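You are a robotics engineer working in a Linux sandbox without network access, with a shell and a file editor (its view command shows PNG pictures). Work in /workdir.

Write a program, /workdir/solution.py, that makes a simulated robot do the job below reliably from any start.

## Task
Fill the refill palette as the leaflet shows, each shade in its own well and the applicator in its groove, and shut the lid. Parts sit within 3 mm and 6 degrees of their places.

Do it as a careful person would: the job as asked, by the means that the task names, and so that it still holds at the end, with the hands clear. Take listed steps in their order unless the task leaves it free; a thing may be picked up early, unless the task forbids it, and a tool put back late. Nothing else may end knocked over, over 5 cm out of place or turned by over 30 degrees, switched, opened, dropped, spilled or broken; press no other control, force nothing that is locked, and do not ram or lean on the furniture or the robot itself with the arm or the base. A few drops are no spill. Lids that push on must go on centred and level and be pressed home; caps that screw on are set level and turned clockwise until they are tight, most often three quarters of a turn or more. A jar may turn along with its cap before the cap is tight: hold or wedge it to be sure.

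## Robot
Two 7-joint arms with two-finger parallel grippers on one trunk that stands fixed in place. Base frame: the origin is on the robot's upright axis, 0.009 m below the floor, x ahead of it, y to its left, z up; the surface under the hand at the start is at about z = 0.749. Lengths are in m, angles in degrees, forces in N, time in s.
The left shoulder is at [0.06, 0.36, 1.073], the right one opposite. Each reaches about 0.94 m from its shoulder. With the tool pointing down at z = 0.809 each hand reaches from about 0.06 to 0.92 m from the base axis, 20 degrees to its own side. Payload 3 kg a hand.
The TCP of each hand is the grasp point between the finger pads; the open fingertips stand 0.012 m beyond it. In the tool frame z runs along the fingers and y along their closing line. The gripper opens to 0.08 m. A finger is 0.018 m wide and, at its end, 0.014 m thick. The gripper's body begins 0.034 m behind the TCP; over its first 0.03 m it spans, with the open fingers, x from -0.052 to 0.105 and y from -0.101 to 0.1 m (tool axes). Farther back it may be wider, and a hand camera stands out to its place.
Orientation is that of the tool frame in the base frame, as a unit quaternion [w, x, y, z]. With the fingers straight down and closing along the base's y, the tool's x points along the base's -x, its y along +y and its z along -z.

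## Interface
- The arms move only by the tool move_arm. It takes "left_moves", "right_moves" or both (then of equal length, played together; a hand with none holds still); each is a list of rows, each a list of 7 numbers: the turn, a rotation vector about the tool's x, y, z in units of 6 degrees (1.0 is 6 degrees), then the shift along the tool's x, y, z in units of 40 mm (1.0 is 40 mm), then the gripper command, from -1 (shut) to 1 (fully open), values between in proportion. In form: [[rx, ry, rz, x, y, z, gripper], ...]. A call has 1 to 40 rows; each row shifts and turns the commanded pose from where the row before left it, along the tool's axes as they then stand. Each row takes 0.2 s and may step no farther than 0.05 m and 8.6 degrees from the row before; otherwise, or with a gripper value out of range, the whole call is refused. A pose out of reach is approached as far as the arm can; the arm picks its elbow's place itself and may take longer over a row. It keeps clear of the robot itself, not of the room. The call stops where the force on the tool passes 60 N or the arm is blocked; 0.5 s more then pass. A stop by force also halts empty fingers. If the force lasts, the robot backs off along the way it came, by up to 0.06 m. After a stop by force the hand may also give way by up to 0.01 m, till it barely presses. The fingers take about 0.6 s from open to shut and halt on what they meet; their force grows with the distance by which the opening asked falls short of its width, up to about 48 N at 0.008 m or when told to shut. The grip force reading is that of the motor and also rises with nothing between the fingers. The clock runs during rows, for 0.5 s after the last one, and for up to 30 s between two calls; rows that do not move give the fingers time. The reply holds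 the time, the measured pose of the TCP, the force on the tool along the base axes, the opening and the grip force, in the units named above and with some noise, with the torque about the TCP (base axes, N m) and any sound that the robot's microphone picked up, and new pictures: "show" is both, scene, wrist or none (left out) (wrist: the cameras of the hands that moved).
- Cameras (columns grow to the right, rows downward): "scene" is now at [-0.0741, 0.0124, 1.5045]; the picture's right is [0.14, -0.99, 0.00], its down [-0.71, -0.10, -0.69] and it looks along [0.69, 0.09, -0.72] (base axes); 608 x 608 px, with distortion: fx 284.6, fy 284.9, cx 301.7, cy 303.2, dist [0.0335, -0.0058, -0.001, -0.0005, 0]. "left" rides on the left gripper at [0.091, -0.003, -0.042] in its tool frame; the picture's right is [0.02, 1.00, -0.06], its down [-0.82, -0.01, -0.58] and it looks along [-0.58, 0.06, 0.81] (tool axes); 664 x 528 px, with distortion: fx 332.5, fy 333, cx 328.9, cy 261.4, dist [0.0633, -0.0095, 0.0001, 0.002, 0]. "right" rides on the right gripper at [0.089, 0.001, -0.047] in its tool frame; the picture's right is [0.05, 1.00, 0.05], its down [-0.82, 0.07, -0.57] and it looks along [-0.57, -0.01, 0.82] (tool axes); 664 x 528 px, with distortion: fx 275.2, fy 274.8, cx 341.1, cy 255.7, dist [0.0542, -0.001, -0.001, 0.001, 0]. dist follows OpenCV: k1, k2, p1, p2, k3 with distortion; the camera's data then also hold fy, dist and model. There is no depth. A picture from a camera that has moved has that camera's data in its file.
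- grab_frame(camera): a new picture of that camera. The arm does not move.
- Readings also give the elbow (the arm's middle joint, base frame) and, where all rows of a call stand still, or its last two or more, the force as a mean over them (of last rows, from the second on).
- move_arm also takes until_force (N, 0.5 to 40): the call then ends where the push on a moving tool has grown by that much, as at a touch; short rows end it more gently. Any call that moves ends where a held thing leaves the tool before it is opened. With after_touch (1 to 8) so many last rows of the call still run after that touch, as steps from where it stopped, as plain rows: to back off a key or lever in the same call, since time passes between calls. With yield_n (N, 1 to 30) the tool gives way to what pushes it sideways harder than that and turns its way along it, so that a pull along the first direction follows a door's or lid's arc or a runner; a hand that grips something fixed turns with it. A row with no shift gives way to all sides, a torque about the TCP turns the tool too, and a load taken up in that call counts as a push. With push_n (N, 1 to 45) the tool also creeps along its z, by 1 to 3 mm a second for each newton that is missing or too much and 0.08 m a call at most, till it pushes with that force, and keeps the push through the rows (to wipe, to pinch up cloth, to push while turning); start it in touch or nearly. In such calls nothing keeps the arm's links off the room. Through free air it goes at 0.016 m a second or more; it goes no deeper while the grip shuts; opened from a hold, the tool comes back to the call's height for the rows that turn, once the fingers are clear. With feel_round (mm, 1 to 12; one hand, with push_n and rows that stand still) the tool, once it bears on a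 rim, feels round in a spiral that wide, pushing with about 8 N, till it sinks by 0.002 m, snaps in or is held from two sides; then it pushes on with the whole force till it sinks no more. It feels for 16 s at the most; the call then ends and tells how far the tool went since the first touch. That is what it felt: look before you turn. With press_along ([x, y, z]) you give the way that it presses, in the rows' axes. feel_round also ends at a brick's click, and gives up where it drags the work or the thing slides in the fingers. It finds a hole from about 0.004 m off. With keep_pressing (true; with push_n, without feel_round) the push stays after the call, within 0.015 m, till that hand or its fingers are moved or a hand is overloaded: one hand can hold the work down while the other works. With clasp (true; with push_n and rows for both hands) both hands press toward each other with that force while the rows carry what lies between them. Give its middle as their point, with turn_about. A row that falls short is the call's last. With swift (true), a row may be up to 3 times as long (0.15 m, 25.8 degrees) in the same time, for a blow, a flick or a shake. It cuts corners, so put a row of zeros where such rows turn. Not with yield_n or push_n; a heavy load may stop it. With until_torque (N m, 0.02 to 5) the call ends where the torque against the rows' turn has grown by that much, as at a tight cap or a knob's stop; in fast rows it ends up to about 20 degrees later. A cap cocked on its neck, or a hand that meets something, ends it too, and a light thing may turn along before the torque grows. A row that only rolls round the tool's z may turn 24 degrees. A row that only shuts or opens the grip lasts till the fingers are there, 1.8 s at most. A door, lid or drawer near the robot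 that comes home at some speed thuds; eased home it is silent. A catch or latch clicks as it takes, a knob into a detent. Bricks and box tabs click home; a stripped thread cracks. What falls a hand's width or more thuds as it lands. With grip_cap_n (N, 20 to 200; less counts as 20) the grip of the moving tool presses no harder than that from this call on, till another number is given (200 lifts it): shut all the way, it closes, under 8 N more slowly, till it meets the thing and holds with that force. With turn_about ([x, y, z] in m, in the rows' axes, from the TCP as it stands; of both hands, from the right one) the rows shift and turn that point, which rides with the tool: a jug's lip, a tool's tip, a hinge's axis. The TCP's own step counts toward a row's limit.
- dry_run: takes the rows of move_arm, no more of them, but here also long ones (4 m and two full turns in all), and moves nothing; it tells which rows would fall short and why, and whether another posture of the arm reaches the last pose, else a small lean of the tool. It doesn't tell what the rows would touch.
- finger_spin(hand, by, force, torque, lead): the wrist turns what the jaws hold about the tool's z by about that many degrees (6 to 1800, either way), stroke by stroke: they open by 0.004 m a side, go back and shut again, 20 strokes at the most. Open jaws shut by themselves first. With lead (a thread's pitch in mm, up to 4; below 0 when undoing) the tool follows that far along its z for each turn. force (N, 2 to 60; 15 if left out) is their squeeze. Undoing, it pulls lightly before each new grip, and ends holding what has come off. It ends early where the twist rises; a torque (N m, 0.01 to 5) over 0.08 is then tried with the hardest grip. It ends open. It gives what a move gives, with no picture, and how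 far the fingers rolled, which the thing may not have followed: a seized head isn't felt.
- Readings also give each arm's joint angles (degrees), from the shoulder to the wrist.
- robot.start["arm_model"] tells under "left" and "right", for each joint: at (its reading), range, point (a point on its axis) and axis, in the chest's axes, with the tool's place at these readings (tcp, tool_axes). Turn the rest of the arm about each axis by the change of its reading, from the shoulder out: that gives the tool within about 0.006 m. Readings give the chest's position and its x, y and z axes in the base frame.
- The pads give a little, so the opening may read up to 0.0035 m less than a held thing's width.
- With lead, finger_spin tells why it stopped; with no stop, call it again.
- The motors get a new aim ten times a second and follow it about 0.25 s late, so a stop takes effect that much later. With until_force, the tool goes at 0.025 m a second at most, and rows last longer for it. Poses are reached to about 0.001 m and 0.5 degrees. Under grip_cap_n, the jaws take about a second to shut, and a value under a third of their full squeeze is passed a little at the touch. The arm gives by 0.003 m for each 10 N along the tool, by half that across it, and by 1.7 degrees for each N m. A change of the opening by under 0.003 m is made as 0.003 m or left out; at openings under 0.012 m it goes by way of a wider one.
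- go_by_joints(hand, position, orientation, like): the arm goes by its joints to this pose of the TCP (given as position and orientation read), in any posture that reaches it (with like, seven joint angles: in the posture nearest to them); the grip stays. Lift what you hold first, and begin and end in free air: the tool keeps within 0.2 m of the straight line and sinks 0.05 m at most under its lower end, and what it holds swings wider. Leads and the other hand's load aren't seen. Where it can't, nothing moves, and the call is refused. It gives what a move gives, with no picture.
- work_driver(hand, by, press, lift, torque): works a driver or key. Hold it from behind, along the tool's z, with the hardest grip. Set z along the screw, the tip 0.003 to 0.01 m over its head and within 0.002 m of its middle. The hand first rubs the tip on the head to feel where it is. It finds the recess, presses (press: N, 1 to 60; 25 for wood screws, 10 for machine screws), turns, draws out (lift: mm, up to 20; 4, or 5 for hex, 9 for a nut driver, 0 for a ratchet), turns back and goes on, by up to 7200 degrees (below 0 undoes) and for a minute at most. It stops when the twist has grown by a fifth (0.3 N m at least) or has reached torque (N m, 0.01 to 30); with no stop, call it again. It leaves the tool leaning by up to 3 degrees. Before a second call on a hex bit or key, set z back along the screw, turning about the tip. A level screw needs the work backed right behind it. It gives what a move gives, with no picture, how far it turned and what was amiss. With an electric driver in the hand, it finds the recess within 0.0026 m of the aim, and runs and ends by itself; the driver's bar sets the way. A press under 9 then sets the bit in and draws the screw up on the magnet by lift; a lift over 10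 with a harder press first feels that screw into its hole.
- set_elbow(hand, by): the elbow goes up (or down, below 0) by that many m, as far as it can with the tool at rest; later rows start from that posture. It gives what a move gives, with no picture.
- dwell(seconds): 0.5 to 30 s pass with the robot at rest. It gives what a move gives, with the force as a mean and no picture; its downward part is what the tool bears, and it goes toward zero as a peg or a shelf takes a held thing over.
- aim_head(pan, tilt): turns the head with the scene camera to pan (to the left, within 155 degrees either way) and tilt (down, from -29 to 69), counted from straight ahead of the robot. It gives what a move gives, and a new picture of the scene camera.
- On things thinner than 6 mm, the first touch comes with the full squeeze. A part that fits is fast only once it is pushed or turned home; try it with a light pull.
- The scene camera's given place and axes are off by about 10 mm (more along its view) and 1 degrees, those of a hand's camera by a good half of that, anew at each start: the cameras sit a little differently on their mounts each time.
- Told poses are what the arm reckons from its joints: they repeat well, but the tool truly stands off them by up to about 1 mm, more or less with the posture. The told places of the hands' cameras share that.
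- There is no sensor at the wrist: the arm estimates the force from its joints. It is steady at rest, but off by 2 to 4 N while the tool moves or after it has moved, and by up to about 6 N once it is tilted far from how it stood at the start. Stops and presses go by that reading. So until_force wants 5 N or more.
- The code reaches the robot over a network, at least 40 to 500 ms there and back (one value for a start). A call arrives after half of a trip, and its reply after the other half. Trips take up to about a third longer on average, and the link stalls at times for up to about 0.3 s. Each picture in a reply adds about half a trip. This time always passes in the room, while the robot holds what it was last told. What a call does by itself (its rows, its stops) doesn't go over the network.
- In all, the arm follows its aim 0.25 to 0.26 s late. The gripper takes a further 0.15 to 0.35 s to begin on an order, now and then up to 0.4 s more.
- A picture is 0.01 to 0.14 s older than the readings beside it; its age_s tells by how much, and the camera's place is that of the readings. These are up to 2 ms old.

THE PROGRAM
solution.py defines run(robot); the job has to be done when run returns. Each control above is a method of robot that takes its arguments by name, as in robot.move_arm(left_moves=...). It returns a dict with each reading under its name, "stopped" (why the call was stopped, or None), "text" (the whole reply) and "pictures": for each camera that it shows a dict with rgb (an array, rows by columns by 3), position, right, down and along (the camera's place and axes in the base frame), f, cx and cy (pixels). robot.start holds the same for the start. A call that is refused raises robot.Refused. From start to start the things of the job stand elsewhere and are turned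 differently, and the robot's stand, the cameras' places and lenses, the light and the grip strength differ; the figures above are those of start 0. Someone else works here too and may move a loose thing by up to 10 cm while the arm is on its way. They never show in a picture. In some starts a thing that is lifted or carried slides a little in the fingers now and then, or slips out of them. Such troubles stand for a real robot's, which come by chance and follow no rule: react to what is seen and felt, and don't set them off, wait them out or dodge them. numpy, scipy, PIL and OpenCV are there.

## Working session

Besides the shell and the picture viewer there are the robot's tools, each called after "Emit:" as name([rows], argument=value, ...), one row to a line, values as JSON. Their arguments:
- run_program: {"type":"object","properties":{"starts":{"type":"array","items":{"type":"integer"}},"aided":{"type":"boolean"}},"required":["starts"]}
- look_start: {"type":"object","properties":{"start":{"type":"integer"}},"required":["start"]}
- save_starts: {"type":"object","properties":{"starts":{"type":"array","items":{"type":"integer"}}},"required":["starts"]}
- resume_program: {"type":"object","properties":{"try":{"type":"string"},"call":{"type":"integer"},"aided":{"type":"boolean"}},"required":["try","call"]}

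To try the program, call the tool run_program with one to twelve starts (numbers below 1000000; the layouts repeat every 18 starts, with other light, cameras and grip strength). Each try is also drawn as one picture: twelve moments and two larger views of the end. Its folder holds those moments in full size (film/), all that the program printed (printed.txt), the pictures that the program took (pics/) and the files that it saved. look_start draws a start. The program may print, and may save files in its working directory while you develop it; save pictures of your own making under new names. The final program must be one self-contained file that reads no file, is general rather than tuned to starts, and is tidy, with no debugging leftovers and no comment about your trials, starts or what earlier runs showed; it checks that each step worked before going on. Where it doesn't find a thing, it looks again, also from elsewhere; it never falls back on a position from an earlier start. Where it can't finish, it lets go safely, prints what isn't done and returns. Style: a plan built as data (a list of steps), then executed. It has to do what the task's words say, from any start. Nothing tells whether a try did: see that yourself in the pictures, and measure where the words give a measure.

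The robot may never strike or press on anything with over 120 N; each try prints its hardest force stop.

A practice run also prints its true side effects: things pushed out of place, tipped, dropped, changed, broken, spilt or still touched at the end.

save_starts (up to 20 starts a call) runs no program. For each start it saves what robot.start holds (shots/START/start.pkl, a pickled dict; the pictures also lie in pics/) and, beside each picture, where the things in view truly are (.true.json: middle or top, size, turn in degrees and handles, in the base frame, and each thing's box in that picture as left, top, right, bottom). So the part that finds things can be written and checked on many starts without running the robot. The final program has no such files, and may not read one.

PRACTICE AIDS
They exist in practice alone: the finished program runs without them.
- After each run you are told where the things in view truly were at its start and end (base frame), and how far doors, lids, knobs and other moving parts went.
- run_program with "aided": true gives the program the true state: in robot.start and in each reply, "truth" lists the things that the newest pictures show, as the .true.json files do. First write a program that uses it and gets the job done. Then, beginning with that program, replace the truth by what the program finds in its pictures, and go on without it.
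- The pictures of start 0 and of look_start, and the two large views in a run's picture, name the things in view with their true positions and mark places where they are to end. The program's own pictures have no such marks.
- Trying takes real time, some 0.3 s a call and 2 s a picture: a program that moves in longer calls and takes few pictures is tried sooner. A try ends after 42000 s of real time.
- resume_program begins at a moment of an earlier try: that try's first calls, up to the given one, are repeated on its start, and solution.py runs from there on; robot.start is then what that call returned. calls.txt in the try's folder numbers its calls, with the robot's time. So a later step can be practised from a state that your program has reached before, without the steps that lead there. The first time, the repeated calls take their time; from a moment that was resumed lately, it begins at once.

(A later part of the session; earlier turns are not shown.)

Emit:
run_program(starts=[100,101,102,103,104,105,106,107,108,109])

```text
start 100: the program ran to its end; ended at 881 s after 515 calls; force stops 0; side effects: none; picture: runs/024_start100/film.png
truly, at the start (base frame, m): refill palette middle [0.644, -0.031, 0.754], turned -70.0 degrees; eyeshadow refill middle [0.569, -0.233, 0.757], turned 5.0 degrees; eyeshadow refill middle [0.564, 0.179, 0.76], turned -89.0 degrees; eyeshadow refill middle [0.687, 0.146, 0.76], turned -168.0 degrees; eyeshadow refill middle [0.651, 0.256, 0.76], turned 160.0 degrees; eyeshadow refill middle [0.642, -0.278, 0.76], turned 123.0 degrees; eyeshadow refill middle [0.638, -0.21, 0.76], turned 42.0 degrees; eyeshadow refill middle [0.774, -0.26, 0.76], turned -162.0 degrees; eyeshadow refill middle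 [0.74, 0.148, 0.76], turned 161.0 degrees; highlighter refill middle [0.789, -0.138, 0.754], turned 176.0 degrees; blush refill middle [0.559, 0.104, 0.754], turned -137.0 degrees; bronzer refill middle [0.604, 0.275, 0.76], turned -168.0 degrees; applicator middle [0.759, -0.3, 0.759], turned -159.0 degrees; shade board middle [0.669, 0.21, 0.751], turned -106.0 degrees; refill palette lid middle [0.763, 0.012, 0.797], turned to 140.0 degrees (shut 0.0, open 140.0); shade board middle [0.706, -0.247, 0.751], turned -83.0 degrees
truly, at the end (base frame, m): refill palette middle [0.646, -0.038, 0.754], turned -70.0 degrees; eyeshadow refill middle [0.66, 0.041, 0.76], turned 113.0 degrees; eyeshadow refill middle [0.674, 0.003, 0.76], turned -85.0 degrees; eyeshadow refill middle [0.688, -0.035, 0.76], turned -178.0 degrees; eyeshadow refill middle [0.702, -0.073, 0.76], turned 173.0 degrees; eyeshadow refill middle [0.623, 0.027, 0.76], turned 113.0 degrees; eyeshadow refill middle [0.637, -0.011, 0.76], turned 48.0 degrees; eyeshadow refill middle [0.651, -0.049, 0.76], turned -127.0 degrees; eyeshadow refill middle [0.664, -0.087, 0.76], turned 122.0 degrees; highlighter refill middle [0.586, 0.007, 0.76], turned 110.0 degrees; blush refill middle [0.605, -0.044, 0.76], turned -70.0 degrees; bronzer refill middle [0.624, -0.095, 0.76], turned 110.0 degrees; applicator middle [0.674, -0.114, 0.759], turned 111.0 degrees
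truly, parts that move: refill palette lid turns from 0 (shut) to 140 (open) degrees: 140 at the start, -0 to 140 on the way, -0 at the end
seat eyeshadow 6: eyeshadow 6 is no longer where it was
seat oblong refill 2: stopped in row 6 (left hand): the held thing left the tool
The palette is filled and its lid is shut.

start 101: the program ran to its end; ended at 964 s after 606 calls; force stops 0; side effects: none; picture: runs/024_start101/film.png
truly, at the start (base frame, m): refill palette middle [0.593, 0.057, 0.744], turned -93.0 degrees; eyeshadow refill middle [0.649, 0.254, 0.75], turned 24.0 degrees; eyeshadow refill middle [0.509, 0.324, 0.75], turned -127.0 degrees; eyeshadow refill middle [0.702, 0.318, 0.75], turned 48.0 degrees; eyeshadow refill middle [0.511, -0.189, 0.75], turned -86.0 degrees; eyeshadow refill middle [0.756, -0.072, 0.744], turned 24.0 degrees; eyeshadow refill middle [0.613, -0.173, 0.75], turned -49.0 degrees; eyeshadow refill middle [0.669, 0.208, 0.75], turned -102.0 degrees; eyeshadow refill middle [0.524, -0.132, 0.75], turned -121.0 degrees; bronzer refill middle [0.578, 0.211, 0.75], turned 36.0 degrees; blush refill middle [0.682, -0.13, 0.75], turned 131.0 degrees; highlighter refill middle [0.65, 0.303, 0.75], turned -22.0 degrees; applicator middle [0.691, -0.227, 0.749], turned 143.0 degrees; shade board middle [0.635, -0.172, 0.74], turned -91.0 degrees; shade board middle [0.614, 0.265, 0.74], turned -85.0 degrees; refill palette lid middle [0.733, 0.05, 0.791], turned to 140.0 degrees (shut 0.0, open 140.0)
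truly, at the end (base frame, m): refill palette middle [0.586, 0.056, 0.744], turned -92.0 degrees; eyeshadow refill middle [0.634, 0.131, 0.75], turned 51.0 degrees; eyeshadow refill middle [0.632, 0.086, 0.75], turned -127.0 degrees; eyeshadow refill middle [0.63, 0.041, 0.75], turned 46.0 degrees; eyeshadow refill middle [0.629, -0.004, 0.75], turned -88.0 degrees; eyeshadow refill middle [0.59, 0.133, 0.75], turned -24.0 degrees; eyeshadow refill middle [0.588, 0.088, 0.75], turned -38.0 degrees; eyeshadow refill middle [0.586, 0.043, 0.75], turned -109.0 degrees; eyeshadow refill middle [0.584, -0.001, 0.75], turned -126.0 degrees; bronzer refill middle [0.544, 0.127, 0.75], turned 88.0 degrees; blush refill middle [0.541, 0.067, 0.75], turned 88.0 degrees; highlighter refill middle [0.539, 0.007, 0.75], turned -92.0 degrees; applicator middle [0.582, -0.034, 0.749], turned 87.0 degrees
truly, parts that move: refill palette lid turns from 0 (shut) to 140 (open) degrees: 140 at the start, -0 to 140 on the way, -0 at the end
seat eyeshadow 8: stopped in row 7 (left hand): the held thing left the tool
seat oblong refill 3: the fingers met something on their way down
swing lid 10: the lid did not follow the hand
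The palette is filled and its lid is shut.

start 102: the program ran to its end; ended at 1250 s after 677 calls; force stops 0; side effects: none; picture: runs/024_start102/film.png
truly, at the start (base frame, m): refill palette middle [0.652, -0.039, 0.739], turned -92.0 degrees; eyeshadow refill middle [0.706, -0.176, 0.744], turned 103.0 degrees; eyeshadow refill middle [0.551, 0.227, 0.739], turned 143.0 degrees; eyeshadow refill middle [0.669, 0.262, 0.744], turned -126.0 degrees; eyeshadow refill middle [0.878, -0.113, 0.739], turned -13.0 degrees; eyeshadow refill middle [0.869, -0.195, 0.744], turned -146.0 degrees; eyeshadow refill middle [0.817, 0.182, 0.744], turned -8.0 degrees; eyeshadow refill middle [0.643, 0.117, 0.739], turned -47.0 degrees; eyeshadow refill middle [0.83, -0.251, 0.744], turned -44.0 degrees; bronzer refill middle [0.803, 0.252, 0.744], turned -58.0 degrees; blush refill middle [0.769, -0.166, 0.744], turned -136.0 degrees; highlighter refill middle [0.71, 0.196, 0.744], turned -6.0 degrees; applicator middle [0.766, -0.249, 0.744], turned -159.0 degrees; shade board middle [0.711, 0.207, 0.735], turned -91.0 degrees
truly, at the end (base frame, m): refill palette middle [0.615, -0.044, 0.739], turned -84.0 degrees; eyeshadow refill middle [0.65, 0.032, 0.745], turned 102.0 degrees; eyeshadow refill middle [0.654, -0.01, 0.745], turned 147.0 degrees; eyeshadow refill middle [0.658, -0.052, 0.745], turned -122.0 degrees; eyeshadow refill middle [0.663, -0.094, 0.745], turned -20.0 degrees; eyeshadow refill middle [0.608, 0.028, 0.745], turned -143.0 degrees; eyeshadow refill middle [0.613, -0.014, 0.745], turned -8.0 degrees; eyeshadow refill middle [0.617, -0.056, 0.745], turned -51.0 degrees; eyeshadow refill middle [0.621,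 -0.099, 0.745], turned -37.0 degrees; bronzer refill middle [0.566, 0.017, 0.745], turned -84.0 degrees; blush refill middle [0.573, -0.039, 0.745], turned -84.0 degrees; highlighter refill middle [0.577, -0.095, 0.745], turned -84.0 degrees; applicator middle [0.623, -0.129, 0.744], turned 95.0 degrees
truly, parts that move: refill palette lid turns from 0 (shut) to 140 (open) degrees: 140 at the start, -0 to 140 on the way, -0 at the end
seat eyeshadow 3: it is no longer where it was
seat eyeshadow 4: stopped in row 7 (right hand): the arm was blocked
seat eyeshadow 4: there is no room to take it
seat eyeshadow 4: eyeshadow 4 does not lie flat in its seat
The palette is filled and its lid is shut.

start 103: the program ran to its end; ended at 1252 s after 654 calls; force stops 0; side effects: none; picture: runs/024_start103/film.png
truly, at the start (base frame, m): refill palette middle [0.669, 0.025, 0.742], turned -87.0 degrees; eyeshadow refill middle [0.573, -0.125, 0.742], turned 96.0 degrees; eyeshadow refill middle [0.611, 0.321, 0.742], turned 177.0 degrees; eyeshadow refill middle [0.814, 0.15, 0.742], turned -103.0 degrees; eyeshadow refill middle [0.79, 0.259, 0.747], turned -63.0 degrees; eyeshadow refill middle [0.749, 0.296, 0.747], turned -177.0 degrees; eyeshadow refill middle [0.836, -0.165, 0.747], turned -43.0 degrees; eyeshadow refill middle [0.708, -0.114, 0.747], turned 82.0 degrees; eyeshadow refill middle [0.803, -0.1, 0.747], turned -105.0 degrees; highlighter refill middle [0.645, -0.125, 0.747], turned 47.0 degrees; blush refill middle [0.621, 0.185, 0.747], turned 44.0 degrees; bronzer refill middle [0.69, 0.254, 0.747], turned -48.0 degrees; applicator middle [0.616, -0.216, 0.747], turned 136.0 degrees; shade board middle [0.712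, 0.247, 0.739], turned -84.0 degrees; shade board middle [0.726, -0.16, 0.739], turned -89.0 degrees; refill palette lid middle [0.796, 0.031, 0.785], turned to 140.0 degrees (shut 0.0, open 140.0)
truly, at the end (base frame, m): refill palette middle [0.672, 0.025, 0.742], turned -89.0 degrees; eyeshadow refill middle [0.711, 0.096, 0.747], turned 98.0 degrees; eyeshadow refill middle [0.712, 0.055, 0.747], turned 179.0 degrees; eyeshadow refill middle [0.714, 0.014, 0.747], turned -49.0 degrees; eyeshadow refill middle [0.714, -0.027, 0.747], turned -63.0 degrees; eyeshadow refill middle [0.671, 0.095, 0.747], turned -176.0 degrees; eyeshadow refill middle [0.671, 0.054, 0.747], turned -44.0 degrees; eyeshadow refill middle [0.673, 0.013, 0.747], turned 87.0 degrees; eyeshadow refill middle [0.674, -0.028, 0.747], turned -126.0 degrees; highlighter refill middle [0.629, 0.087, 0.747], turned 91.0 degrees; blush refill middle [0.631, 0.033, 0.747], turned 91.0 degrees; bronzer refill middle [0.632, -0.022, 0.747], turned -89.0 degrees; applicator middle [0.675, -0.057, 0.747], turned 91.0 degrees
truly, parts that move: refill palette lid turns from 0 (shut) to 140 (open) degrees: 140 at the start, -0 to 140 on the way, -0 at the end
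seat eyeshadow 3: it is no longer where it was
swing lid 50: the fingers did not close on the tab
The palette is filled and its lid is shut.

start 104: the program ran to its end; ended at 1000 s after 585 calls; force stops 0; side effects: none; picture: runs/024_start104/film.png
truly, at the start (base frame, m): refill palette middle [0.68, -0.085, 0.75], turned -67.0 degrees; eyeshadow refill middle [0.728, 0.219, 0.756], turned 105.0 degrees; eyeshadow refill middle [0.846, -0.191, 0.756], turned -114.0 degrees; eyeshadow refill middle [0.732, -0.281, 0.756], turned 81.0 degrees; eyeshadow refill middle [0.616, -0.214, 0.75], turned 146.0 degrees; eyeshadow refill middle [0.554, 0.119, 0.756], turned -7.0 degrees; eyeshadow refill middle [0.796, 0.116, 0.75], turned 7.0 degrees; eyeshadow refill middle [0.658, -0.285, 0.756], turned 50.0 degrees; eyeshadow refill middle [0.634, 0.062, 0.756], turned 119.0 degrees; bronzer refill middle [0.766, 0.25, 0.756], turned -96.0 degrees; blush refill middle [0.72, 0.11, 0.756], turned -156.0 degrees; highlighter refill middle [0.766, -0.231, 0.756], turned -154.0 degrees; applicator middle [0.825, -0.272, 0.755], turned 109.0 degrees; shade board middle [0.675, 0.146, 0.747], turned -59.0 degrees; shade board middle [0.75, -0.274, 0.747], turned -64.0 degrees; refill palette lid middle [0.804, -0.031, 0.796], turned to 140.0 degrees (shut 0.0, open 140.0)
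truly, at the end (base frame, m): refill palette middle [0.684, -0.086, 0.75], turned -67.0 degrees; eyeshadow refill middle [0.696, -0.001, 0.756], turned 112.0 degrees; eyeshadow refill middle [0.712, -0.041, 0.756], turned -91.0 degrees; eyeshadow refill middle [0.729, -0.081, 0.756], turned 75.0 degrees; eyeshadow refill middle [0.745, -0.121, 0.756], turned 138.0 degrees; eyeshadow refill middle [0.656, -0.017, 0.756], turned 2.0 degrees; eyeshadow refill middle [0.673, -0.057, 0.756], turned 10.0 degrees; eyeshadow refill middle [0.689, -0.097, 0.756], turned 42.0 degrees; eyeshadow refill middle [0.706, -0.137, 0.756], turned 127.0 degrees; bronzer refill middle [0.618, -0.041, 0.756], turned -67.0 degrees; blush refill middle [0.64, -0.094, 0.756], turned 113.0 degrees; highlighter refill middle [0.663, -0.148, 0.756], turned 113.0 degrees; applicator middle [0.718, -0.165, 0.755], turned 112.0 degrees
truly, parts that move: refill palette lid turns from 0 (shut) to 140 (open) degrees: 140 at the start, -0 to 140 on the way, -0 at the end
seat eyeshadow 6: stopped in row 5 (left hand): the held thing left the tool
seat eyeshadow 6: stopped in row 6 (left hand): the held thing left the tool
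seat eyeshadow 6: there is no room to take it
The palette is filled and its lid is shut.

start 105: the program ran to its end; ended at 866 s after 482 calls; force stops 0; side effects: none; picture: runs/024_start105/film.png
truly, at the start (base frame, m): refill palette middle [0.634, 0.142, 0.742], turned 82.0 degrees; eyeshadow refill middle [0.656, -0.122, 0.748], turned -11.0 degrees; eyeshadow refill middle [0.713, 0.518, 0.742], turned -143.0 degrees; eyeshadow refill middle [0.724, -0.125, 0.748], turned -5.0 degrees; eyeshadow refill middle [0.778, 0.309, 0.748], turned -21.0 degrees; eyeshadow refill middle [0.797, 0.241, 0.742], turned 144.0 degrees; eyeshadow refill middle [0.664, 0.011, 0.742], turned -27.0 degrees; eyeshadow refill middle [0.597, 0.015, 0.742], turned -47.0 degrees; eyeshadow refill middle [0.859, 0.227, 0.742], turned 160.0 degrees; highlighter refill middle [0.737, -0.038, 0.748], turned 166.0 degrees; blush refill middle [0.656, 0.29, 0.748], turned 95.0 degrees; bronzer refill middle [0.908, 0.383, 0.742], turned 170.0 degrees; applicator middle [0.767, -0.151, 0.747], turned 25.0 degrees; refill palette lid middle [0.508, 0.16, 0.785], turned to 140.0 degrees (shut 0.0, open 140.0); shade board middle [0.74, 0.354, 0.739], turned -88.0 degrees; shade board middle [0.662, -0.086, 0.739], turned -101.0 degrees
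truly, at the end (base frame, m): refill palette middle [0.638, 0.141, 0.742], turned 83.0 degrees; eyeshadow refill middle [0.589, 0.077, 0.748], turned -5.0 degrees; eyeshadow refill middle [0.594, 0.117, 0.748], turned -150.0 degrees; eyeshadow refill middle [0.6, 0.158, 0.748], turned 109.0 degrees; eyeshadow refill middle [0.605, 0.198, 0.748], turned -31.0 degrees; eyeshadow refill middle [0.629, 0.072, 0.748], turned 137.0 degrees; eyeshadow refill middle [0.634, 0.112, 0.748], turned -16.0 degrees; eyeshadow refill middle [0.639, 0.153, 0.748], turned -41.0 degrees; eyeshadow refill middle [0.645, 0.193, 0.748], turned 149.0 degrees; highlighter refill middle [0.671, 0.074, 0.748], turned 83.0 degrees; blush refill middle [0.678, 0.127, 0.748], turned 83.0 degrees; bronzer refill middle [0.685, 0.181, 0.748], turned 83.0 degrees; applicator middle [0.648, 0.221, 0.747], turned 83.0 degrees
truly, parts that move: refill palette lid turns from 0 (shut) to 140 (open) degrees: 140 at the start, -0 to 140 on the way, -0 at the end
seat eyeshadow 8: eyeshadow 8 is no longer where it was
The palette is filled and its lid is shut.

start 106: the program ran to its end; ended at 767 s after 427 calls; force stops 0; side effects: none; picture: runs/024_start106/film.png
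truly, at the start (base frame, m): refill palette middle [0.605, -0.218, 0.746], turned -111.0 degrees; eyeshadow refill middle [0.674, -0.051, 0.752], turned -109.0 degrees; eyeshadow refill middle [0.71, -0.425, 0.752], turned -36.0 degrees; eyeshadow refill middle [0.575, -0.451, 0.752], turned 140.0 degrees; eyeshadow refill middle [0.498, -0.439, 0.752], turned 26.0 degrees; eyeshadow refill middle [0.73, -0.034, 0.752], turned -162.0 degrees; eyeshadow refill middle [0.637, 0.065, 0.752], turned -148.0 degrees; eyeshadow refill middle [0.611, -0.381, 0.752], turned 57.0 degrees; eyeshadow refill middle [0.792, 0.043, 0.752], turned 160.0 degrees; bronzer refill middle [0.732, 0.081, 0.752], turned 173.0 degrees; blush refill middle [0.839, -0.016, 0.752], turned 45.0 degrees; highlighter refill middle [0.676, -0.403, 0.752], turned 68.0 degrees; applicator middle [0.754, -0.475, 0.749], turned -118.0 degrees; shade board middle [0.617, -0.418, 0.743], turned -94.0 degrees; shade board middle [0.73, 0.014, 0.743], turned -91.0 degrees; refill palette lid middle [0.724, -0.264, 0.789], turned to 140.0 degrees (shut 0.0, open 140.0)
truly, at the end (base frame, m): refill palette middle [0.605, -0.218, 0.746], turned -110.0 degrees; eyeshadow refill middle [0.668, -0.167, 0.752], turned -145.0 degrees; eyeshadow refill middle [0.654, -0.205, 0.752], turned -129.0 degrees; eyeshadow refill middle [0.64, -0.244, 0.752], turned 147.0 degrees; eyeshadow refill middle [0.625, -0.281, 0.752], turned 22.0 degrees; eyeshadow refill middle [0.629, -0.153, 0.752], turned -167.0 degrees; eyeshadow refill middle [0.615, -0.191, 0.752], turned -152.0 degrees; eyeshadow refill middle [0.601, -0.229, 0.752], turned 61.0 degrees; eyeshadow refill middle [0.587, -0.267, 0.752], turned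 154.0 degrees; bronzer refill middle [0.589, -0.145, 0.752], turned -110.0 degrees; blush refill middle [0.839, -0.016, 0.752], turned 45.0 degrees; highlighter refill middle [0.551, -0.247, 0.752], turned 70.0 degrees; applicator middle [0.754, -0.475, 0.749], turned -118.0 degrees; shade board middle [0.617, -0.418, 0.743], turned -94.0 degrees
truly, parts that move: refill palette lid turns from 0 (shut) to 140 (open) degrees: 140 at the start, 140 to 140 on the way, 140 at the end
seat oblong refill 2: there is no room to take it
seat oblong refill 2: there is no room to take it
seat oblong refill 2: there is no room to take it
seat oblong refill 2: there is no room to take it
seat oblong refill 2: there is no room to take it
seat oblong refill 2: there is no room to take it
seat oblong refill 2: there is no room to take it
seat oblong refill 2: there is no room to take it
Not done: the lid is not shut; not seated: oblong refill 2, applicator.

start 107: the program ran to its end; ended at 853 s after 510 calls; force stops 0; side effects: none; picture: runs/024_start107/film.png
truly, at the start (base frame, m): refill palette middle [0.658, 0.127, 0.747], turned -93.0 degrees; eyeshadow refill middle [0.746, -0.141, 0.753], turned -64.0 degrees; eyeshadow refill middle [0.53, 0.435, 0.747], turned 71.0 degrees; eyeshadow refill middle [0.719, 0.403, 0.753], turned 138.0 degrees; eyeshadow refill middle [0.646, -0.167, 0.753], turned -145.0 degrees; eyeshadow refill middle [0.55, 0.314, 0.753], turned 127.0 degrees; eyeshadow refill middle [0.574, -0.024, 0.747], turned 104.0 degrees; eyeshadow refill middle [0.761, 0.337, 0.753], turned -84.0 degrees; eyeshadow refill middle [0.825, -0.088, 0.753], turned 69.0 degrees; highlighter refill middle [0.778, 0.288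, 0.753], turned 112.0 degrees; blush refill middle [0.651, 0.275, 0.753], turned 44.0 degrees; bronzer refill middle [0.704, -0.054, 0.753], turned 170.0 degrees; applicator middle [0.807, -0.153, 0.752], turned -157.0 degrees; shade board middle [0.659, 0.335, 0.744], turned -84.0 degrees; shade board middle [0.713, -0.105, 0.744], turned -95.0 degrees
truly, at the end (base frame, m): refill palette middle [0.651, 0.128, 0.747], turned -91.0 degrees; eyeshadow refill middle [0.696, 0.201, 0.754], turned -81.0 degrees; eyeshadow refill middle [0.695, 0.158, 0.754], turned 71.0 degrees; eyeshadow refill middle [0.693, 0.115, 0.754], turned 136.0 degrees; eyeshadow refill middle [0.692, 0.072, 0.754], turned -144.0 degrees; eyeshadow refill middle [0.653, 0.202, 0.754], turned 126.0 degrees; eyeshadow refill middle [0.652, 0.159, 0.754], turned 99.0 degrees; eyeshadow refill middle [0.651, 0.116, 0.754], turned -85.0 degrees; eyeshadow refill middle [0.65, 0.073, 0.754], turned 83.0 degrees; highlighter refill middle [0.609, 0.196, 0.754], turned 89.0 degrees; blush refill middle [0.608, 0.139, 0.754], turned 89.0 degrees; bronzer refill middle [0.607, 0.082, 0.754], turned -91.0 degrees; applicator middle [0.648, 0.043, 0.753], turned 89.0 degrees
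truly, parts that move: refill palette lid turns from 0 (shut) to 140 (open) degrees: 140 at the start, -0 to 140 on the way, -0 at the end
seat eyeshadow 7: stopped in row 1 (left hand): the held thing left the tool
The palette is filled and its lid is shut.

start 108: the program ran to its end; ended at 1274 s after 688 calls; force stops 0; side effects: pal teal on the floor; picture: runs/024_start108/film.png
truly, at the start (base frame, m): refill palette middle [0.674, 0.0, 0.755], turned 6.0 degrees; eyeshadow refill middle [0.588, -0.184, 0.762], turned 170.0 degrees; eyeshadow refill middle [0.561, 0.355, 0.755], turned 33.0 degrees; eyeshadow refill middle [0.516, -0.183, 0.755], turned -45.0 degrees; eyeshadow refill middle [0.71, 0.136, 0.762], turned 112.0 degrees; eyeshadow refill middle [0.739, -0.205, 0.762], turned 10.0 degrees; eyeshadow refill middle [0.621, 0.27, 0.762], turned -91.0 degrees; eyeshadow refill middle [0.68, 0.22, 0.762], turned 112.0 degrees; eyeshadow refill middle [0.651, -0.256, 0.762], turned 102.0 degrees; bronzer refill middle [0.801, 0.277, 0.755], turned 18.0 degrees; blush refill middle [0.666, -0.188, 0.762], turned -101.0 degrees; highlighter refill middle [0.586, 0.177, 0.762], turned -53.0 degrees; applicator middle [0.741, -0.291, 0.761], turned 72.0 degrees; shade board middle [0.646, -0.233, 0.752], turned -101.0 degrees; refill palette lid middle [0.659, 0.132, 0.8], turned to 140.0 degrees (shut 0.0, open 140.0); shade board middle [0.653, 0.214, 0.752], turned -109.0 degrees
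truly, at the end (base frame, m): refill palette middle [0.674, -0.002, 0.755], turned 7.0 degrees; eyeshadow refill middle [0.723, 0.047, 0.761], turned 173.0 degrees; eyeshadow refill middle [0.638, 0.037, 0.761], turned 17.0 degrees; eyeshadow refill middle [0.68, 0.042, 0.761], turned -38.0 degrees; eyeshadow refill middle [0.71, 0.136, 0.762], turned 112.0 degrees; eyeshadow refill middle [0.602, -0.011, 0.761], turned 18.0 degrees; eyeshadow refill middle [0.644, -0.006, 0.761], turned -83.0 degrees; eyeshadow refill middle [0.686, 0.0, 0.761], turned 132.0 degrees; eyeshadow refill middle [0.403, -0.692, 0.015], turned 63.0 degrees; bronzer refill middle [0.801, 0.277, 0.755], turned 18.0 degrees; blush refill middle [0.667, -0.187, 0.762], turned -101.0 degrees; highlighter refill middle [0.586, 0.177, 0.762], turned -53.0 degrees; applicator middle [0.741, -0.291, 0.761], turned 72.0 degrees
truly, parts that move: refill palette lid turns from 0 (shut) to 140 (open) degrees: 140 at the start, 49.7 to 140 on the way, 132.9 at the end
seat eyeshadow 7: eyeshadow 7 is no longer where it was
seat eyeshadow 1: eyeshadow 1 does not lie flat in its seat
seat eyeshadow 8: eyeshadow 8 is no longer where it was
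find parts: not found: eyeshadow 8
find parts: not found: eyeshadow 8
find parts: not found: eyeshadow 8
find parts: not found: eyeshadow 8
find parts: not found: eyeshadow 8
find parts: not found: eyeshadow 8
find parts: not found: eyeshadow 8
find parts: not found: eyeshadow 8
Not done: the lid is not shut; not seated: eyeshadow 1, eyeshadow 4, eyeshadow 8, oblong refill 1, oblong refill 2, oblong refill 3, applicator.

start 109: the program ran to its end; ended at 916 s after 491 calls; force stops 0; side effects: none; picture: runs/024_start109/film.png
truly, at the start (base frame, m): refill palette middle [0.629, 0.086, 0.747], turned -86.0 degrees; eyeshadow refill middle [0.711, 0.332, 0.754], turned -42.0 degrees; eyeshadow refill middle [0.656, -0.144, 0.754], turned 77.0 degrees; eyeshadow refill middle [0.726, -0.14, 0.754], turned 114.0 degrees; eyeshadow refill middle [0.587, 0.295, 0.754], turned -21.0 degrees; eyeshadow refill middle [0.641, 0.355, 0.754], turned -77.0 degrees; eyeshadow refill middle [0.541, -0.161, 0.754], turned -180.0 degrees; eyeshadow refill middle [0.6, 0.385, 0.754], turned 163.0 degrees; eyeshadow refill middle [0.585, -0.199, 0.747], turned 137.0 degrees; bronzer refill middle [0.789, 0.259, 0.754], turned -71.0 degrees; blush refill middle [0.623, 0.27, 0.754], turned -98.0 degrees; highlighter refill middle [0.671, -0.054, 0.754], turned 1.0 degrees; applicator middle [0.708, -0.193, 0.753], turned 26.0 degrees; shade board middle [0.626, -0.117, 0.744], turned -96.0 degrees; shade board middle [0.684, 0.308, 0.744], turned -111.0 degrees; refill palette lid middle [0.762, 0.094, 0.792], turned to 140.0 degrees (shut 0.0, open 140.0)
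truly, at the end (base frame, m): refill palette middle [0.687, 0.08, 0.747], turned -83.0 degrees; eyeshadow refill middle [0.711, 0.332, 0.754], turned -42.0 degrees; eyeshadow refill middle [0.656, -0.144, 0.754], turned 77.0 degrees; eyeshadow refill middle [0.726, -0.14, 0.754], turned 114.0 degrees; eyeshadow refill middle [0.587, 0.295, 0.754], turned -21.0 degrees; eyeshadow refill middle [0.641, 0.355, 0.754], turned -77.0 degrees; eyeshadow refill middle [0.541, -0.161, 0.754], turned -180.0 degrees; eyeshadow refill middle [0.6, 0.385, 0.754], turned 163.0 degrees; eyeshadow refill middle [0.585, -0.199, 0.747], turned 137.0 degrees; bronzer refill middle [0.789, 0.259, 0.754], turned -71.0 degrees; blush refill middle [0.623, 0.27, 0.754], turned -98.0 degrees; highlighter refill middle [0.671, -0.054, 0.754], turned 1.0 degrees; applicator middle [0.708, -0.193, 0.753], turned 26.0 degrees
truly, parts that move: refill palette lid turns from 0 (shut) to 140 (open) degrees: 140 at the start, 49.5 to 140 on the way, 135.9 at the end
calibrate hand left: the palette is no longer where it was
find parts: not found: eyeshadow 5
find parts: not found: eyeshadow 5
find parts: not found: eyeshadow 5
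find parts: not found: eyeshadow 5
find parts: not found: eyeshadow 5
find parts: not found: eyeshadow 5
find parts: not found: eyeshadow 5
find parts: not found: eyeshadow 5
Not done: the lid is not shut; not seated: eyeshadow 1, eyeshadow 2, eyeshadow 3, eyeshadow 4, eyeshadow 5, eyeshadow 6, eyeshadow 7, eyeshadow 8, oblong refill 1, oblong refill 2, oblong refill 3, applicator.
```

```bash
cd /workdir && ls && wc -l src/*.py && cat build.sh && ls runs | tail -15
```

```text
build.sh
data
dev
pics
runs
shots
solution.py
src
start0
  257 src/a_geometry.py
  480 src/b_arm.py
  181 src/c_view.py
  138 src/d_palette.py
   56 src/e_leaflet.py
  248 src/f_parts.py
  464 src/g_job.py
 1824 total
#!/bin/sh
# build.sh [dev]
cd /workdir; python - "$@" <<'P'
import glob,sys
F=sorted(glob.glob('src/*.py'))+(['dev/hooks.py','dev/trace.py']+sys.argv[2:] if len(sys.argv)>1 else [])
open('solution.py','w').write('\n\n\n'.join(open(f).read().strip('\n') for f in F)+'\n')
P
python -c "import solution" && wc -l solution.py
022_start27
022_start34
023_start20
023_start24
023_start34
024_start100
024_start101
024_start102
024_start103
024_start104
024_start105
024_start106
024_start107
024_start108
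024_start109
```

```bash
cd /workdir && cat src/f_parts.py src/e_leaflet.py
```

```text
# ---------------------------------------------------------------- finding the parts

HANDLE_HALF_LENGTH = 34 * MM
TIP_DISTANCE = 41 * MM
BOARD = 6 * MM
RIM = 0.7 * MM
LEAST_SHINE = 0.1
COLOUR_PLAY = 0.7
LEVEL_SPREAD = 4 * MM, 4 * MM, 0.1 * MM, 0, 0, 6
STANDING_SPREAD = 3 * MM, 3 * MM, 1.5 * MM, 0, 0, 6
FREE_SPREAD = 4 * MM, 4 * MM, 3 * MM, 8, 8, 6


def real_colour(drawn):
    """A part's colour against the palette, from its paler colour against the leaflet's paper."""
    return 1.6 * drawn - 0.2 * drawn.mean(-1, keepdims=True) + 0.13


def face_outline(scene, shape):
    """The outline of a pan's shade, or of the top of the applicator's handle, in the part's frame."""
    half = np.minimum(shape.half, HANDLE_HALF_LENGTH) * scene.scale
    points, outward = rim_points(half - RIM, 2 * MM, shape is ROUND)
    return points + [0, 0, half[2] - 0.3 * MM], outward


def outline_in(view, scene, shape, matrix):
    """What shows of a part as an edge: a lying pan's rim, both ends of a standing one, or the handle's contour."""
    points, outward = face_outline(scene, shape)
    eye = within(matrix, view.camera[:3, 3])
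    if shape is STICK:
        return handle_contour(scene, matrix, eye)
    if matrix[2, 2] > 0.5:
        return points, outward
    points, outward = np.vstack([points, points * [1, 1, -1]]), np.vstack([outward, outward])
    shown = (((eye - points) * outward).sum(1) > 0) | (eye[2] / points[:, 2] > 1)
    return points[shown], outward[shown]


def handle_contour(scene, matrix, eye):
    """The contour of the black handle from an eye in its frame; in the groove, the shadow there adds to it."""
    top, outward = face_outline(scene, STICK)
    ends = outward[:, :1] != 0
    low = top * np.where(ends, [1, 0.5, 0.4], [1, 1, -1])
    placed = carried(matrix, low)
    sunk = np.maximum(scene.palette[2] - placed[:, 2:], 0) * scene.over_base(placed)[:, None]
    low += sunk * ([0, 0, 1] + outward / 3)
    top_slope, low_slope = [((edge - eye) * outward).sum(1) / (eye - edge)[:, 2] for edge in (top, low)]
    contour = np.where((low_slope > top_slope)[:, None], low, top)
    weights = np.where(ends[:, 0], 3, 1)
    return np.repeat(contour, weights, 0), np.repeat(outward, weights, 0)


def face_colours(scene, views, shape, matrix):
    """The colour on top of a would-be part, and by how much it stands out; a handle needs white tips for that."""
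    points, outward = face_outline(scene, shape)
    inside = carried(matrix, np.vstack([points * [0.3, 0.3, 1], points * [0.6, 0.6, 1]]))
    colour = known_median(np.vstack([view.colours(inside) - view.arm.white for view in views]))
    around = carried(matrix, points + outward * 6 * MM)
    gaps = np.array([colour_gap(view.colours(around), known_median(view.colours(inside))) for view in views])
    gaps = np.fmax.reduce(gaps)
    contrast = np.percentile(np.append(gaps[np.isfinite(gaps)], 0), 30)
    if shape is STICK:
        tips = carried(matrix, np.array([[-1, 0, 0], [1, 0, 0]]) * TIP_DISTANCE * scene.scale)
        light = np.fmax.reduce([(view.colours(tips) - view.arm.white) @ WHITENESS for view in views])
        contrast *= not (light < colour @ WHITENESS / 2).any()
    return colour, contrast


def fit_part(scene, views, shape, matrix, spread, lie=FACE_UP):
    """A part's upright frame, drawn onto its edges by moves along and about its axes, and the share that fits."""
    spread = np.multiply(spread, [1, 1, 1, shape is not STICK, 1, shape is not ROUND or lie is not FACE_UP])
    outlines = {view: outline_in(view, scene, shape, matrix @ lie) for view in views}
    measure, reach = (rise_in_light, 5 * MM) if shape is STICK else (first_change, 3.5 * MM)
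    change, share, _ = trace(outlines, measure, reach, lambda trial: matrix @ frames(trial) @ lie,
                             np.zeros(6), spread, tolerance=2)
    return matrix @ frames(change), share


def rim_shine(scene, views, part, matrix):
    """How far the near edge of one end of a pan outshines its shade; only the face has a metal rim."""
    points, outward = face_outline(scene, part.shape)
    channel, shines = part.colour.argmin(), []
    for view in views:
        sight = unit(within(matrix, view.camera[:3, 3]) - points)
        steps = np.linspace(-3.5, 3.5, 29) * MM / view.pixel_size(matrix)
        light = view.profiles(*view.across(matrix, (points, outward)), steps)[..., channel]
        ridge = light[:, 8:-8].max(1) - np.maximum(light[:, :5].max(1), light[:, -5:].max(1))
        ridge = ridge[np.isfinite(ridge) & ((sight * outward).sum(1) > 0.15) & (sight[:, 2] > 0.15)]
        if len(ridge) > 5:
            shines.append(np.percentile(ridge, 80))
    return np.mean(shines) / max(-part.colour[channel], 0.2) if shines else LEAST_SHINE


def measure_lying(scene, views, part):
    """A part that lies flat or perched near its last place: the share of its outline that fits, its pose and lie."""
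    shape, place = part.shape, part.last_place[:2]
    sightings = search_parts(scene, views, (place - 18 * MM, place + 18 * MM))
    sighting = min(sightings, key=lambda option: option.doubt(part), default=None)
    if not sighting or sighting.doubt(part) > 1.4:
        return 0, None, FACE_UP
    sight = np.mean([view.camera[:3, 3] for view in views], 0) - sighting.pose[:3]
    heights = scene.table + shape.half[2] * scene.scale + np.arange(4) * BOARD

    def level_fits(pose):
        guesses = [frame(*pose[:3] + sight / sight[2] * (height - pose[2]), yaw=pose[5]) for height in heights]
        return [fit_part(scene, views, shape, guess, LEVEL_SPREAD) for guess in guesses]

    free, share = best_fit(fit_part(scene, views, shape, level, FREE_SPREAD) for level, _ in level_fits(sighting.pose))
    level, level_share = best_fit(level_fits(poses_of(free)))
    perched = level_share < share - 0.1 and tilt_of(poses_of(free)) > 0.75 * np.degrees(BOARD / (2 * shape.half[0]))
    face_down = part.tumbled and shape is not STICK and rim_shine(scene, views, part, free) < LEAST_SHINE
    return share, poses_of(free if perched else level), FACE_DOWN if face_down else FACE_UP


def measure_standing(scene, views, part):
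    """A pan that stands on its edge near its last place: the share of its outline that fits, its pose and lie."""
    shape = part.shape
    offsets = np.vstack([plane_grid((-0.018, -0.018), (0.019, 0.019), layers * BOARD, 2 * MM).reshape(-1, 3)
                         for layers in range(3)])
    options = []
    for lie, yaw in product((ON_SIDE,) if shape is ROUND else (ON_SIDE, ON_END), range(0, 180, 10)):
        upright = frame(*part.last_place[:2], scene.table + scene.half(replace(part, lie=lie))[2], yaw=yaw)
        scores, gaps = 0, []
        for view in views:
            outline = outline_in(view, scene, shape, upright @ lie)
            step = view.across(upright @ lie, outline)[1] * 1.3 * MM / view.pixel_size(upright)
            pixels = view.project(carried(upright @ lie, outline[0]) + offsets[:, None])
            change = colour_gap(sampled(view.colour, pixels + step), sampled(view.colour, pixels - step))
            scores += np.nan_to_num(np.tanh(change / 0.15)).mean(1)
            gaps.append(colour_gap(view.colours(upright[:3, 3] + offsets) - view.arm.white, part.colour))
        scores *= known_median(np.array(gaps)) < COLOUR_PLAY
        options.append((scores.max(), frame(*offsets[scores.argmax()]) @ upright, lie))
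    options.sort(key=lambda option: -option[0])
    fits = [(*fit_part(scene, views, shape, upright, STANDING_SPREAD, lie), lie)
            for score, upright, lie in options[:4] if score]
    if not fits:
        return 0, None, FACE_UP
    upright, share, lie = best_fit(fits)
    upright = max(upright, upright @ frame(yaw=180), key=lambda way: rim_shine(scene, views, part, way @ lie))
    return share, poses_of(upright), lie


def measure_part(scene, views, part):
    """From close views: the share of a part's outline that fits, its exact pose, and how it lies."""
    lying = measure_lying(scene, views, part)
    if part.shape is STICK or lying[0] > 0.85:
        return lying
    return max(lying, measure_standing(scene, views, part), key=lambda option: option[0])


@dataclass
class Sighting:
    """Something with the outline of a part: how well that matches, its colour, and how it stands out."""
    shape: Shape
    pose: np.ndarray
    match: float
    colour: np.ndarray
    contrast: float

    def doubt(self, part):
        """Below 1 where this can be the part."""
        if self.shape is not part.shape or np.isnan(self.colour).any():
            return 9
        return np.linalg.norm([colour_gap(self.colour, part.colour) / 0.55, max(0.75 - self.match, 0) / 0.55,
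                               max(0.15 - self.contrast, 0) / 0.1])


def edge_field(scene, views, grid):
    """The direction of colour edges on a level grid, as a doubled angle, where the views agree on it."""
    total, weights = np.zeros((*grid.shape[:2], 2), np.float32), np.full(grid.shape[:2], 1e-3, np.float32)
    for view in views:
        dy, dx = np.gradient(blurred(view.colours(grid), 0.6), axis=(0, 1))
        xx, yy, xy = (dx * dx).sum(-1), (dy * dy).sum(-1), (dx * dy).sum(-1)
        away = view.camera[:3, 3] - grid
        weight = np.isfinite(xx + yy) * np.minimum(away[..., 2] / np.linalg.norm(away, axis=-1) ** 3, 15)
        total += np.nan_to_num(np.stack([xx - yy, 2 * xy], -1) * (weight / (xx + yy + 0.003))[..., None])
        weights += weight
    return cv2.GaussianBlur(total / weights[..., None], (0, 0), 0.7)


def search_parts(scene, views, area):
    """Sightings of whatever has the outline of a part in an area."""
    step, reach = 1.5 * MM, 27
    grids = [plane_grid(area[0] - reach * step, area[1] + reach * step, scene.palette[2] + layers * BOARD, step)
             for layers in (0, 1, 2)]
    fields = [edge_field(scene, views, grid) for grid in grids]
    grids = np.array(grids)[:, reach:-reach, reach:-reach]
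    on_sheet = within(scene.leaflet, grids)
    possible = (on_sheet[..., 2] > 0) | (np.abs(on_sheet[..., 0]) > LEAFLET_HALF[0] * scene.leaflet_scale)
    possible[0] &= ~scene.over_base(grids[0], 3 * MM)
    sightings = []
    for shape, yaw_step in (ROUND, 180), (OBLONG, 10), (STICK, 4):
        points, outward = face_outline(scene, shape)
        best, layer, yaws = np.zeros((3, *possible[0].shape))
        for yaw in range(0, 180, yaw_step):
            cells = np.rint(carried(frame(yaw=yaw), points)[:, :2] / step).astype(int) + reach
            doubled = 2 * (np.arctan2(outward[:, 1], outward[:, 0]) + np.radians(yaw))
            template = np.zeros((2 * reach + 1, 2 * reach + 1, 2), np.float32)
            np.add.at(template, (cells[:, 1], cells[:, 0]), np.column_stack([np.cos(doubled), np.sin(doubled)]))
            for index, field in enumerate(fields):
                scores = cv2.matchTemplate(field, template, cv2.TM_CCORR) * possible[index] / len(points)
                better = scores > best
                best[better], layer[better], yaws[better] = scores[better], index, yaw
        peaks = np.argwhere((best == cv2.dilate(best, np.ones((13, 13)))) & (best > 0.2))
        for row, column in sorted(peaks, key=lambda peak: -best[tuple(peak)])[:30]:
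            top = grids[int(layer[row, column]), row, column]
            pose = raised([*top, 0, 0, yaws[row, column]], -ROUND.half[2] * scene.scale)
            nearest = sorted([view for view in views if np.isfinite(view.colours(top[None])).all()] or views,
                             key=lambda view: np.linalg.norm(view.camera[:3, 3] - top))[:4]
            colour, contrast = face_colours(scene, nearest, shape, frames(pose))
            sightings.append(Sighting(shape, pose, best[row, column], colour, contrast))
    return sightings


def identify(scene, sightings):
    """Give the parts whose pose is not known the sightings that suit them best."""
    lost = [part for part in scene.parts if part.pose is None]
    known = [part for part in scene.parts if part.pose is not None]
    fresh = [sighting for sighting in sightings
             if not any(scene.part_solid(part).distance(sighting.pose[:3]) < 0
                        and colour_gap(sighting.colour, part.colour) < 0.4 for part in known)]
    doubts = np.ones((len(lost), len(fresh) + len(lost)))
    for (row, part), (column, sighting) in product(enumerate(lost), enumerate(fresh)):
        doubts[row, column] = sighting.doubt(part)
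    for row, column in zip(*linear_sum_assignment(doubts)):
        if doubts[row, column] < 1:
            lost[row].pose, lost[row].lie = fresh[column].pose, FACE_UP


def shift_seen(scene, views, part, matrix):
    """How far a part lies from where it should, by its farthest point; infinite if it isn't there."""
    found, share = fit_part(scene, views, part.shape, matrix, LEVEL_SPREAD, part.lie if part.standing else FACE_UP)
    colour, _ = face_colours(scene, views, part.shape, found)
    points = face_outline(scene, part.shape)[0]
    if share > 0.45 and (part.standing or colour_gap(colour, part.colour) < COLOUR_PLAY):
        return np.linalg.norm(carried(found, points) - carried(matrix, points), axis=1).max()
    return np.inf


def lies_in_seat(scene, views, part):
    """Whether close views show a part face up in the middle of its seat and down on its floor."""
    seat = scene.seat_frame(part)
    found, share = fit_part(scene, views, part.shape, seat, FREE_SPREAD)
    colour, _ = face_colours(scene, views, part.shape, found)
    if part.tumbled and part.shape is not STICK and rim_shine(scene, views, part, found) < LEAST_SHINE / 3:
        return False
    off = np.linalg.norm(found[:3, 3] - seat[:3, 3])
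    return share > 0.7 and off < 2.6 * MM and colour_gap(colour, part.colour) < COLOUR_PLAY
# ---------------------------------------------------------------- the leaflet

# On the sheet, in mm from its middle: the lines between the panels, the places with much
# ink as (left, right, bottom, top), and the drawing of the filled palette from above.
LEAFLET_COLUMNS, LEAFLET_ROWS = (-203, -68, 68, 203), (-145, -13, 119)
LEAFLET_INK = [(-200, 20, 125, 144), (72, 200, -30, -15), (73, 198, -128, -45), (-62, 58, -118, -50),
               (-198, -80, -118, -50), (-170, -105, -5, 38), (-35, 30, -5, 38), (100, 165, -5, 38)]
DRAWING_CENTRE, DRAWING_SCALE = np.array([135.8, -86.3, 0]) * MM, 0.615
LEAFLET_LEAN = 60


def leaflet_frame(scene, values):
    """The sheet's frame from the place of its lower edge, its yaw, its lean and its scale."""
    x, y, yaw, lean, scale = values
    return frame(x, y, scene.table + 3 * MM, yaw=yaw) @ frame(lean_x=lean) @ frame(y=LEAFLET_HALF[1] * scale)


def search_leaflet(scene, views):
    """The place and yaw of the leaflet at which its pattern of ink best matches the views."""
    step = 6 * MM
    margin = LEAFLET_HALF + 4 * step
    x, y, _ = np.moveaxis(plane_grid(-margin, (margin[0], LEAFLET_HALF[1]), 0, step), -1, 0)
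    paper = (np.abs(x) < LEAFLET_HALF[0]) & (np.abs(y) < LEAFLET_HALF[1])
    for left, right, bottom, top in np.array(LEAFLET_INK) * MM:
        paper &= (x < left) | (x > right) | (y < bottom) | (y > top)
    strip = plane_grid((-0.75, -margin[1]), (0.75, LEAFLET_HALF[1]), 0, step)
    images = [np.clip(blurred(view.light, 1.5) - blurred(view.light, 25), -0.3, 0.3) for view in views]
    options = []
    for yaw, distance in product(range(-135, -44, 5), np.arange(0.05, 0.5, 0.008)):
        foot = frame(*scene.palette[:2], yaw=yaw) @ frame(y=distance)
        points = carried(leaflet_frame(scene, [*foot[:2, 3], yaw, LEAFLET_LEAN, 1]), strip)
        seen = sum(np.nan_to_num(sampled(image, view.project(points))) for view, image in zip(views, images))
        _, score, _, (column, _) = cv2.minMaxLoc(cv2.matchTemplate(seen, np.float32(paper), cv2.TM_CCOEFF))
        middle = foot @ frame(x=strip[0, column, 0] + margin[0])
        options.append((score, [*middle[:2, 3], yaw, LEAFLET_LEAN, 1]))
    return np.array(max(options)[1])


def trace_leaflet(scene, view, values):
    """The leaflet's values as its lines in a view give them; None if they aren't there."""
    columns, rows = np.array(LEAFLET_COLUMNS) * MM, np.array(LEAFLET_ROWS) * MM
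    marks = [(x, y, 0, 1, 0, 0) for x in columns for y in np.arange(rows[0], rows[-1], 4 * MM)]
    marks += [(x, y, 0, 0, 1, 0) for y in rows for x in np.arange(columns[0], columns[-1], 4 * MM)]
    values, share, _ = trace({view: np.hsplit(np.array(marks), 2)}, dark_line, 9 * MM,
                             lambda trial: sized(leaflet_frame(scene, trial), trial[4]),
                             values, [0.01, 0.01, 3, 1, 0.01])
    return values if share > 0.5 else None


def drawn_colours(scene, view, values):
    """The colours against the paper at some spots of each part as drawn."""
    drawing = sized(leaflet_frame(scene, values), values[4]) @ sized(frame(*DRAWING_CENTRE), DRAWING_SCALE)
    paper = known_median(view.colours(carried(drawing, plane_grid((-0.09, 0.076), (0.09, 0.084), 0, 3 * MM))), (0, 1))
    spots = plane_grid((-6 * MM, -3 * MM), (7 * MM, 4 * MM), 0, 3 * MM).reshape(-1, 3)
    points = carried(np.array([drawing @ frame(*part.seat[:2], yaw=part.seat[2]) for part in scene.parts]), spots)
    return view.colours(points) - paper
```

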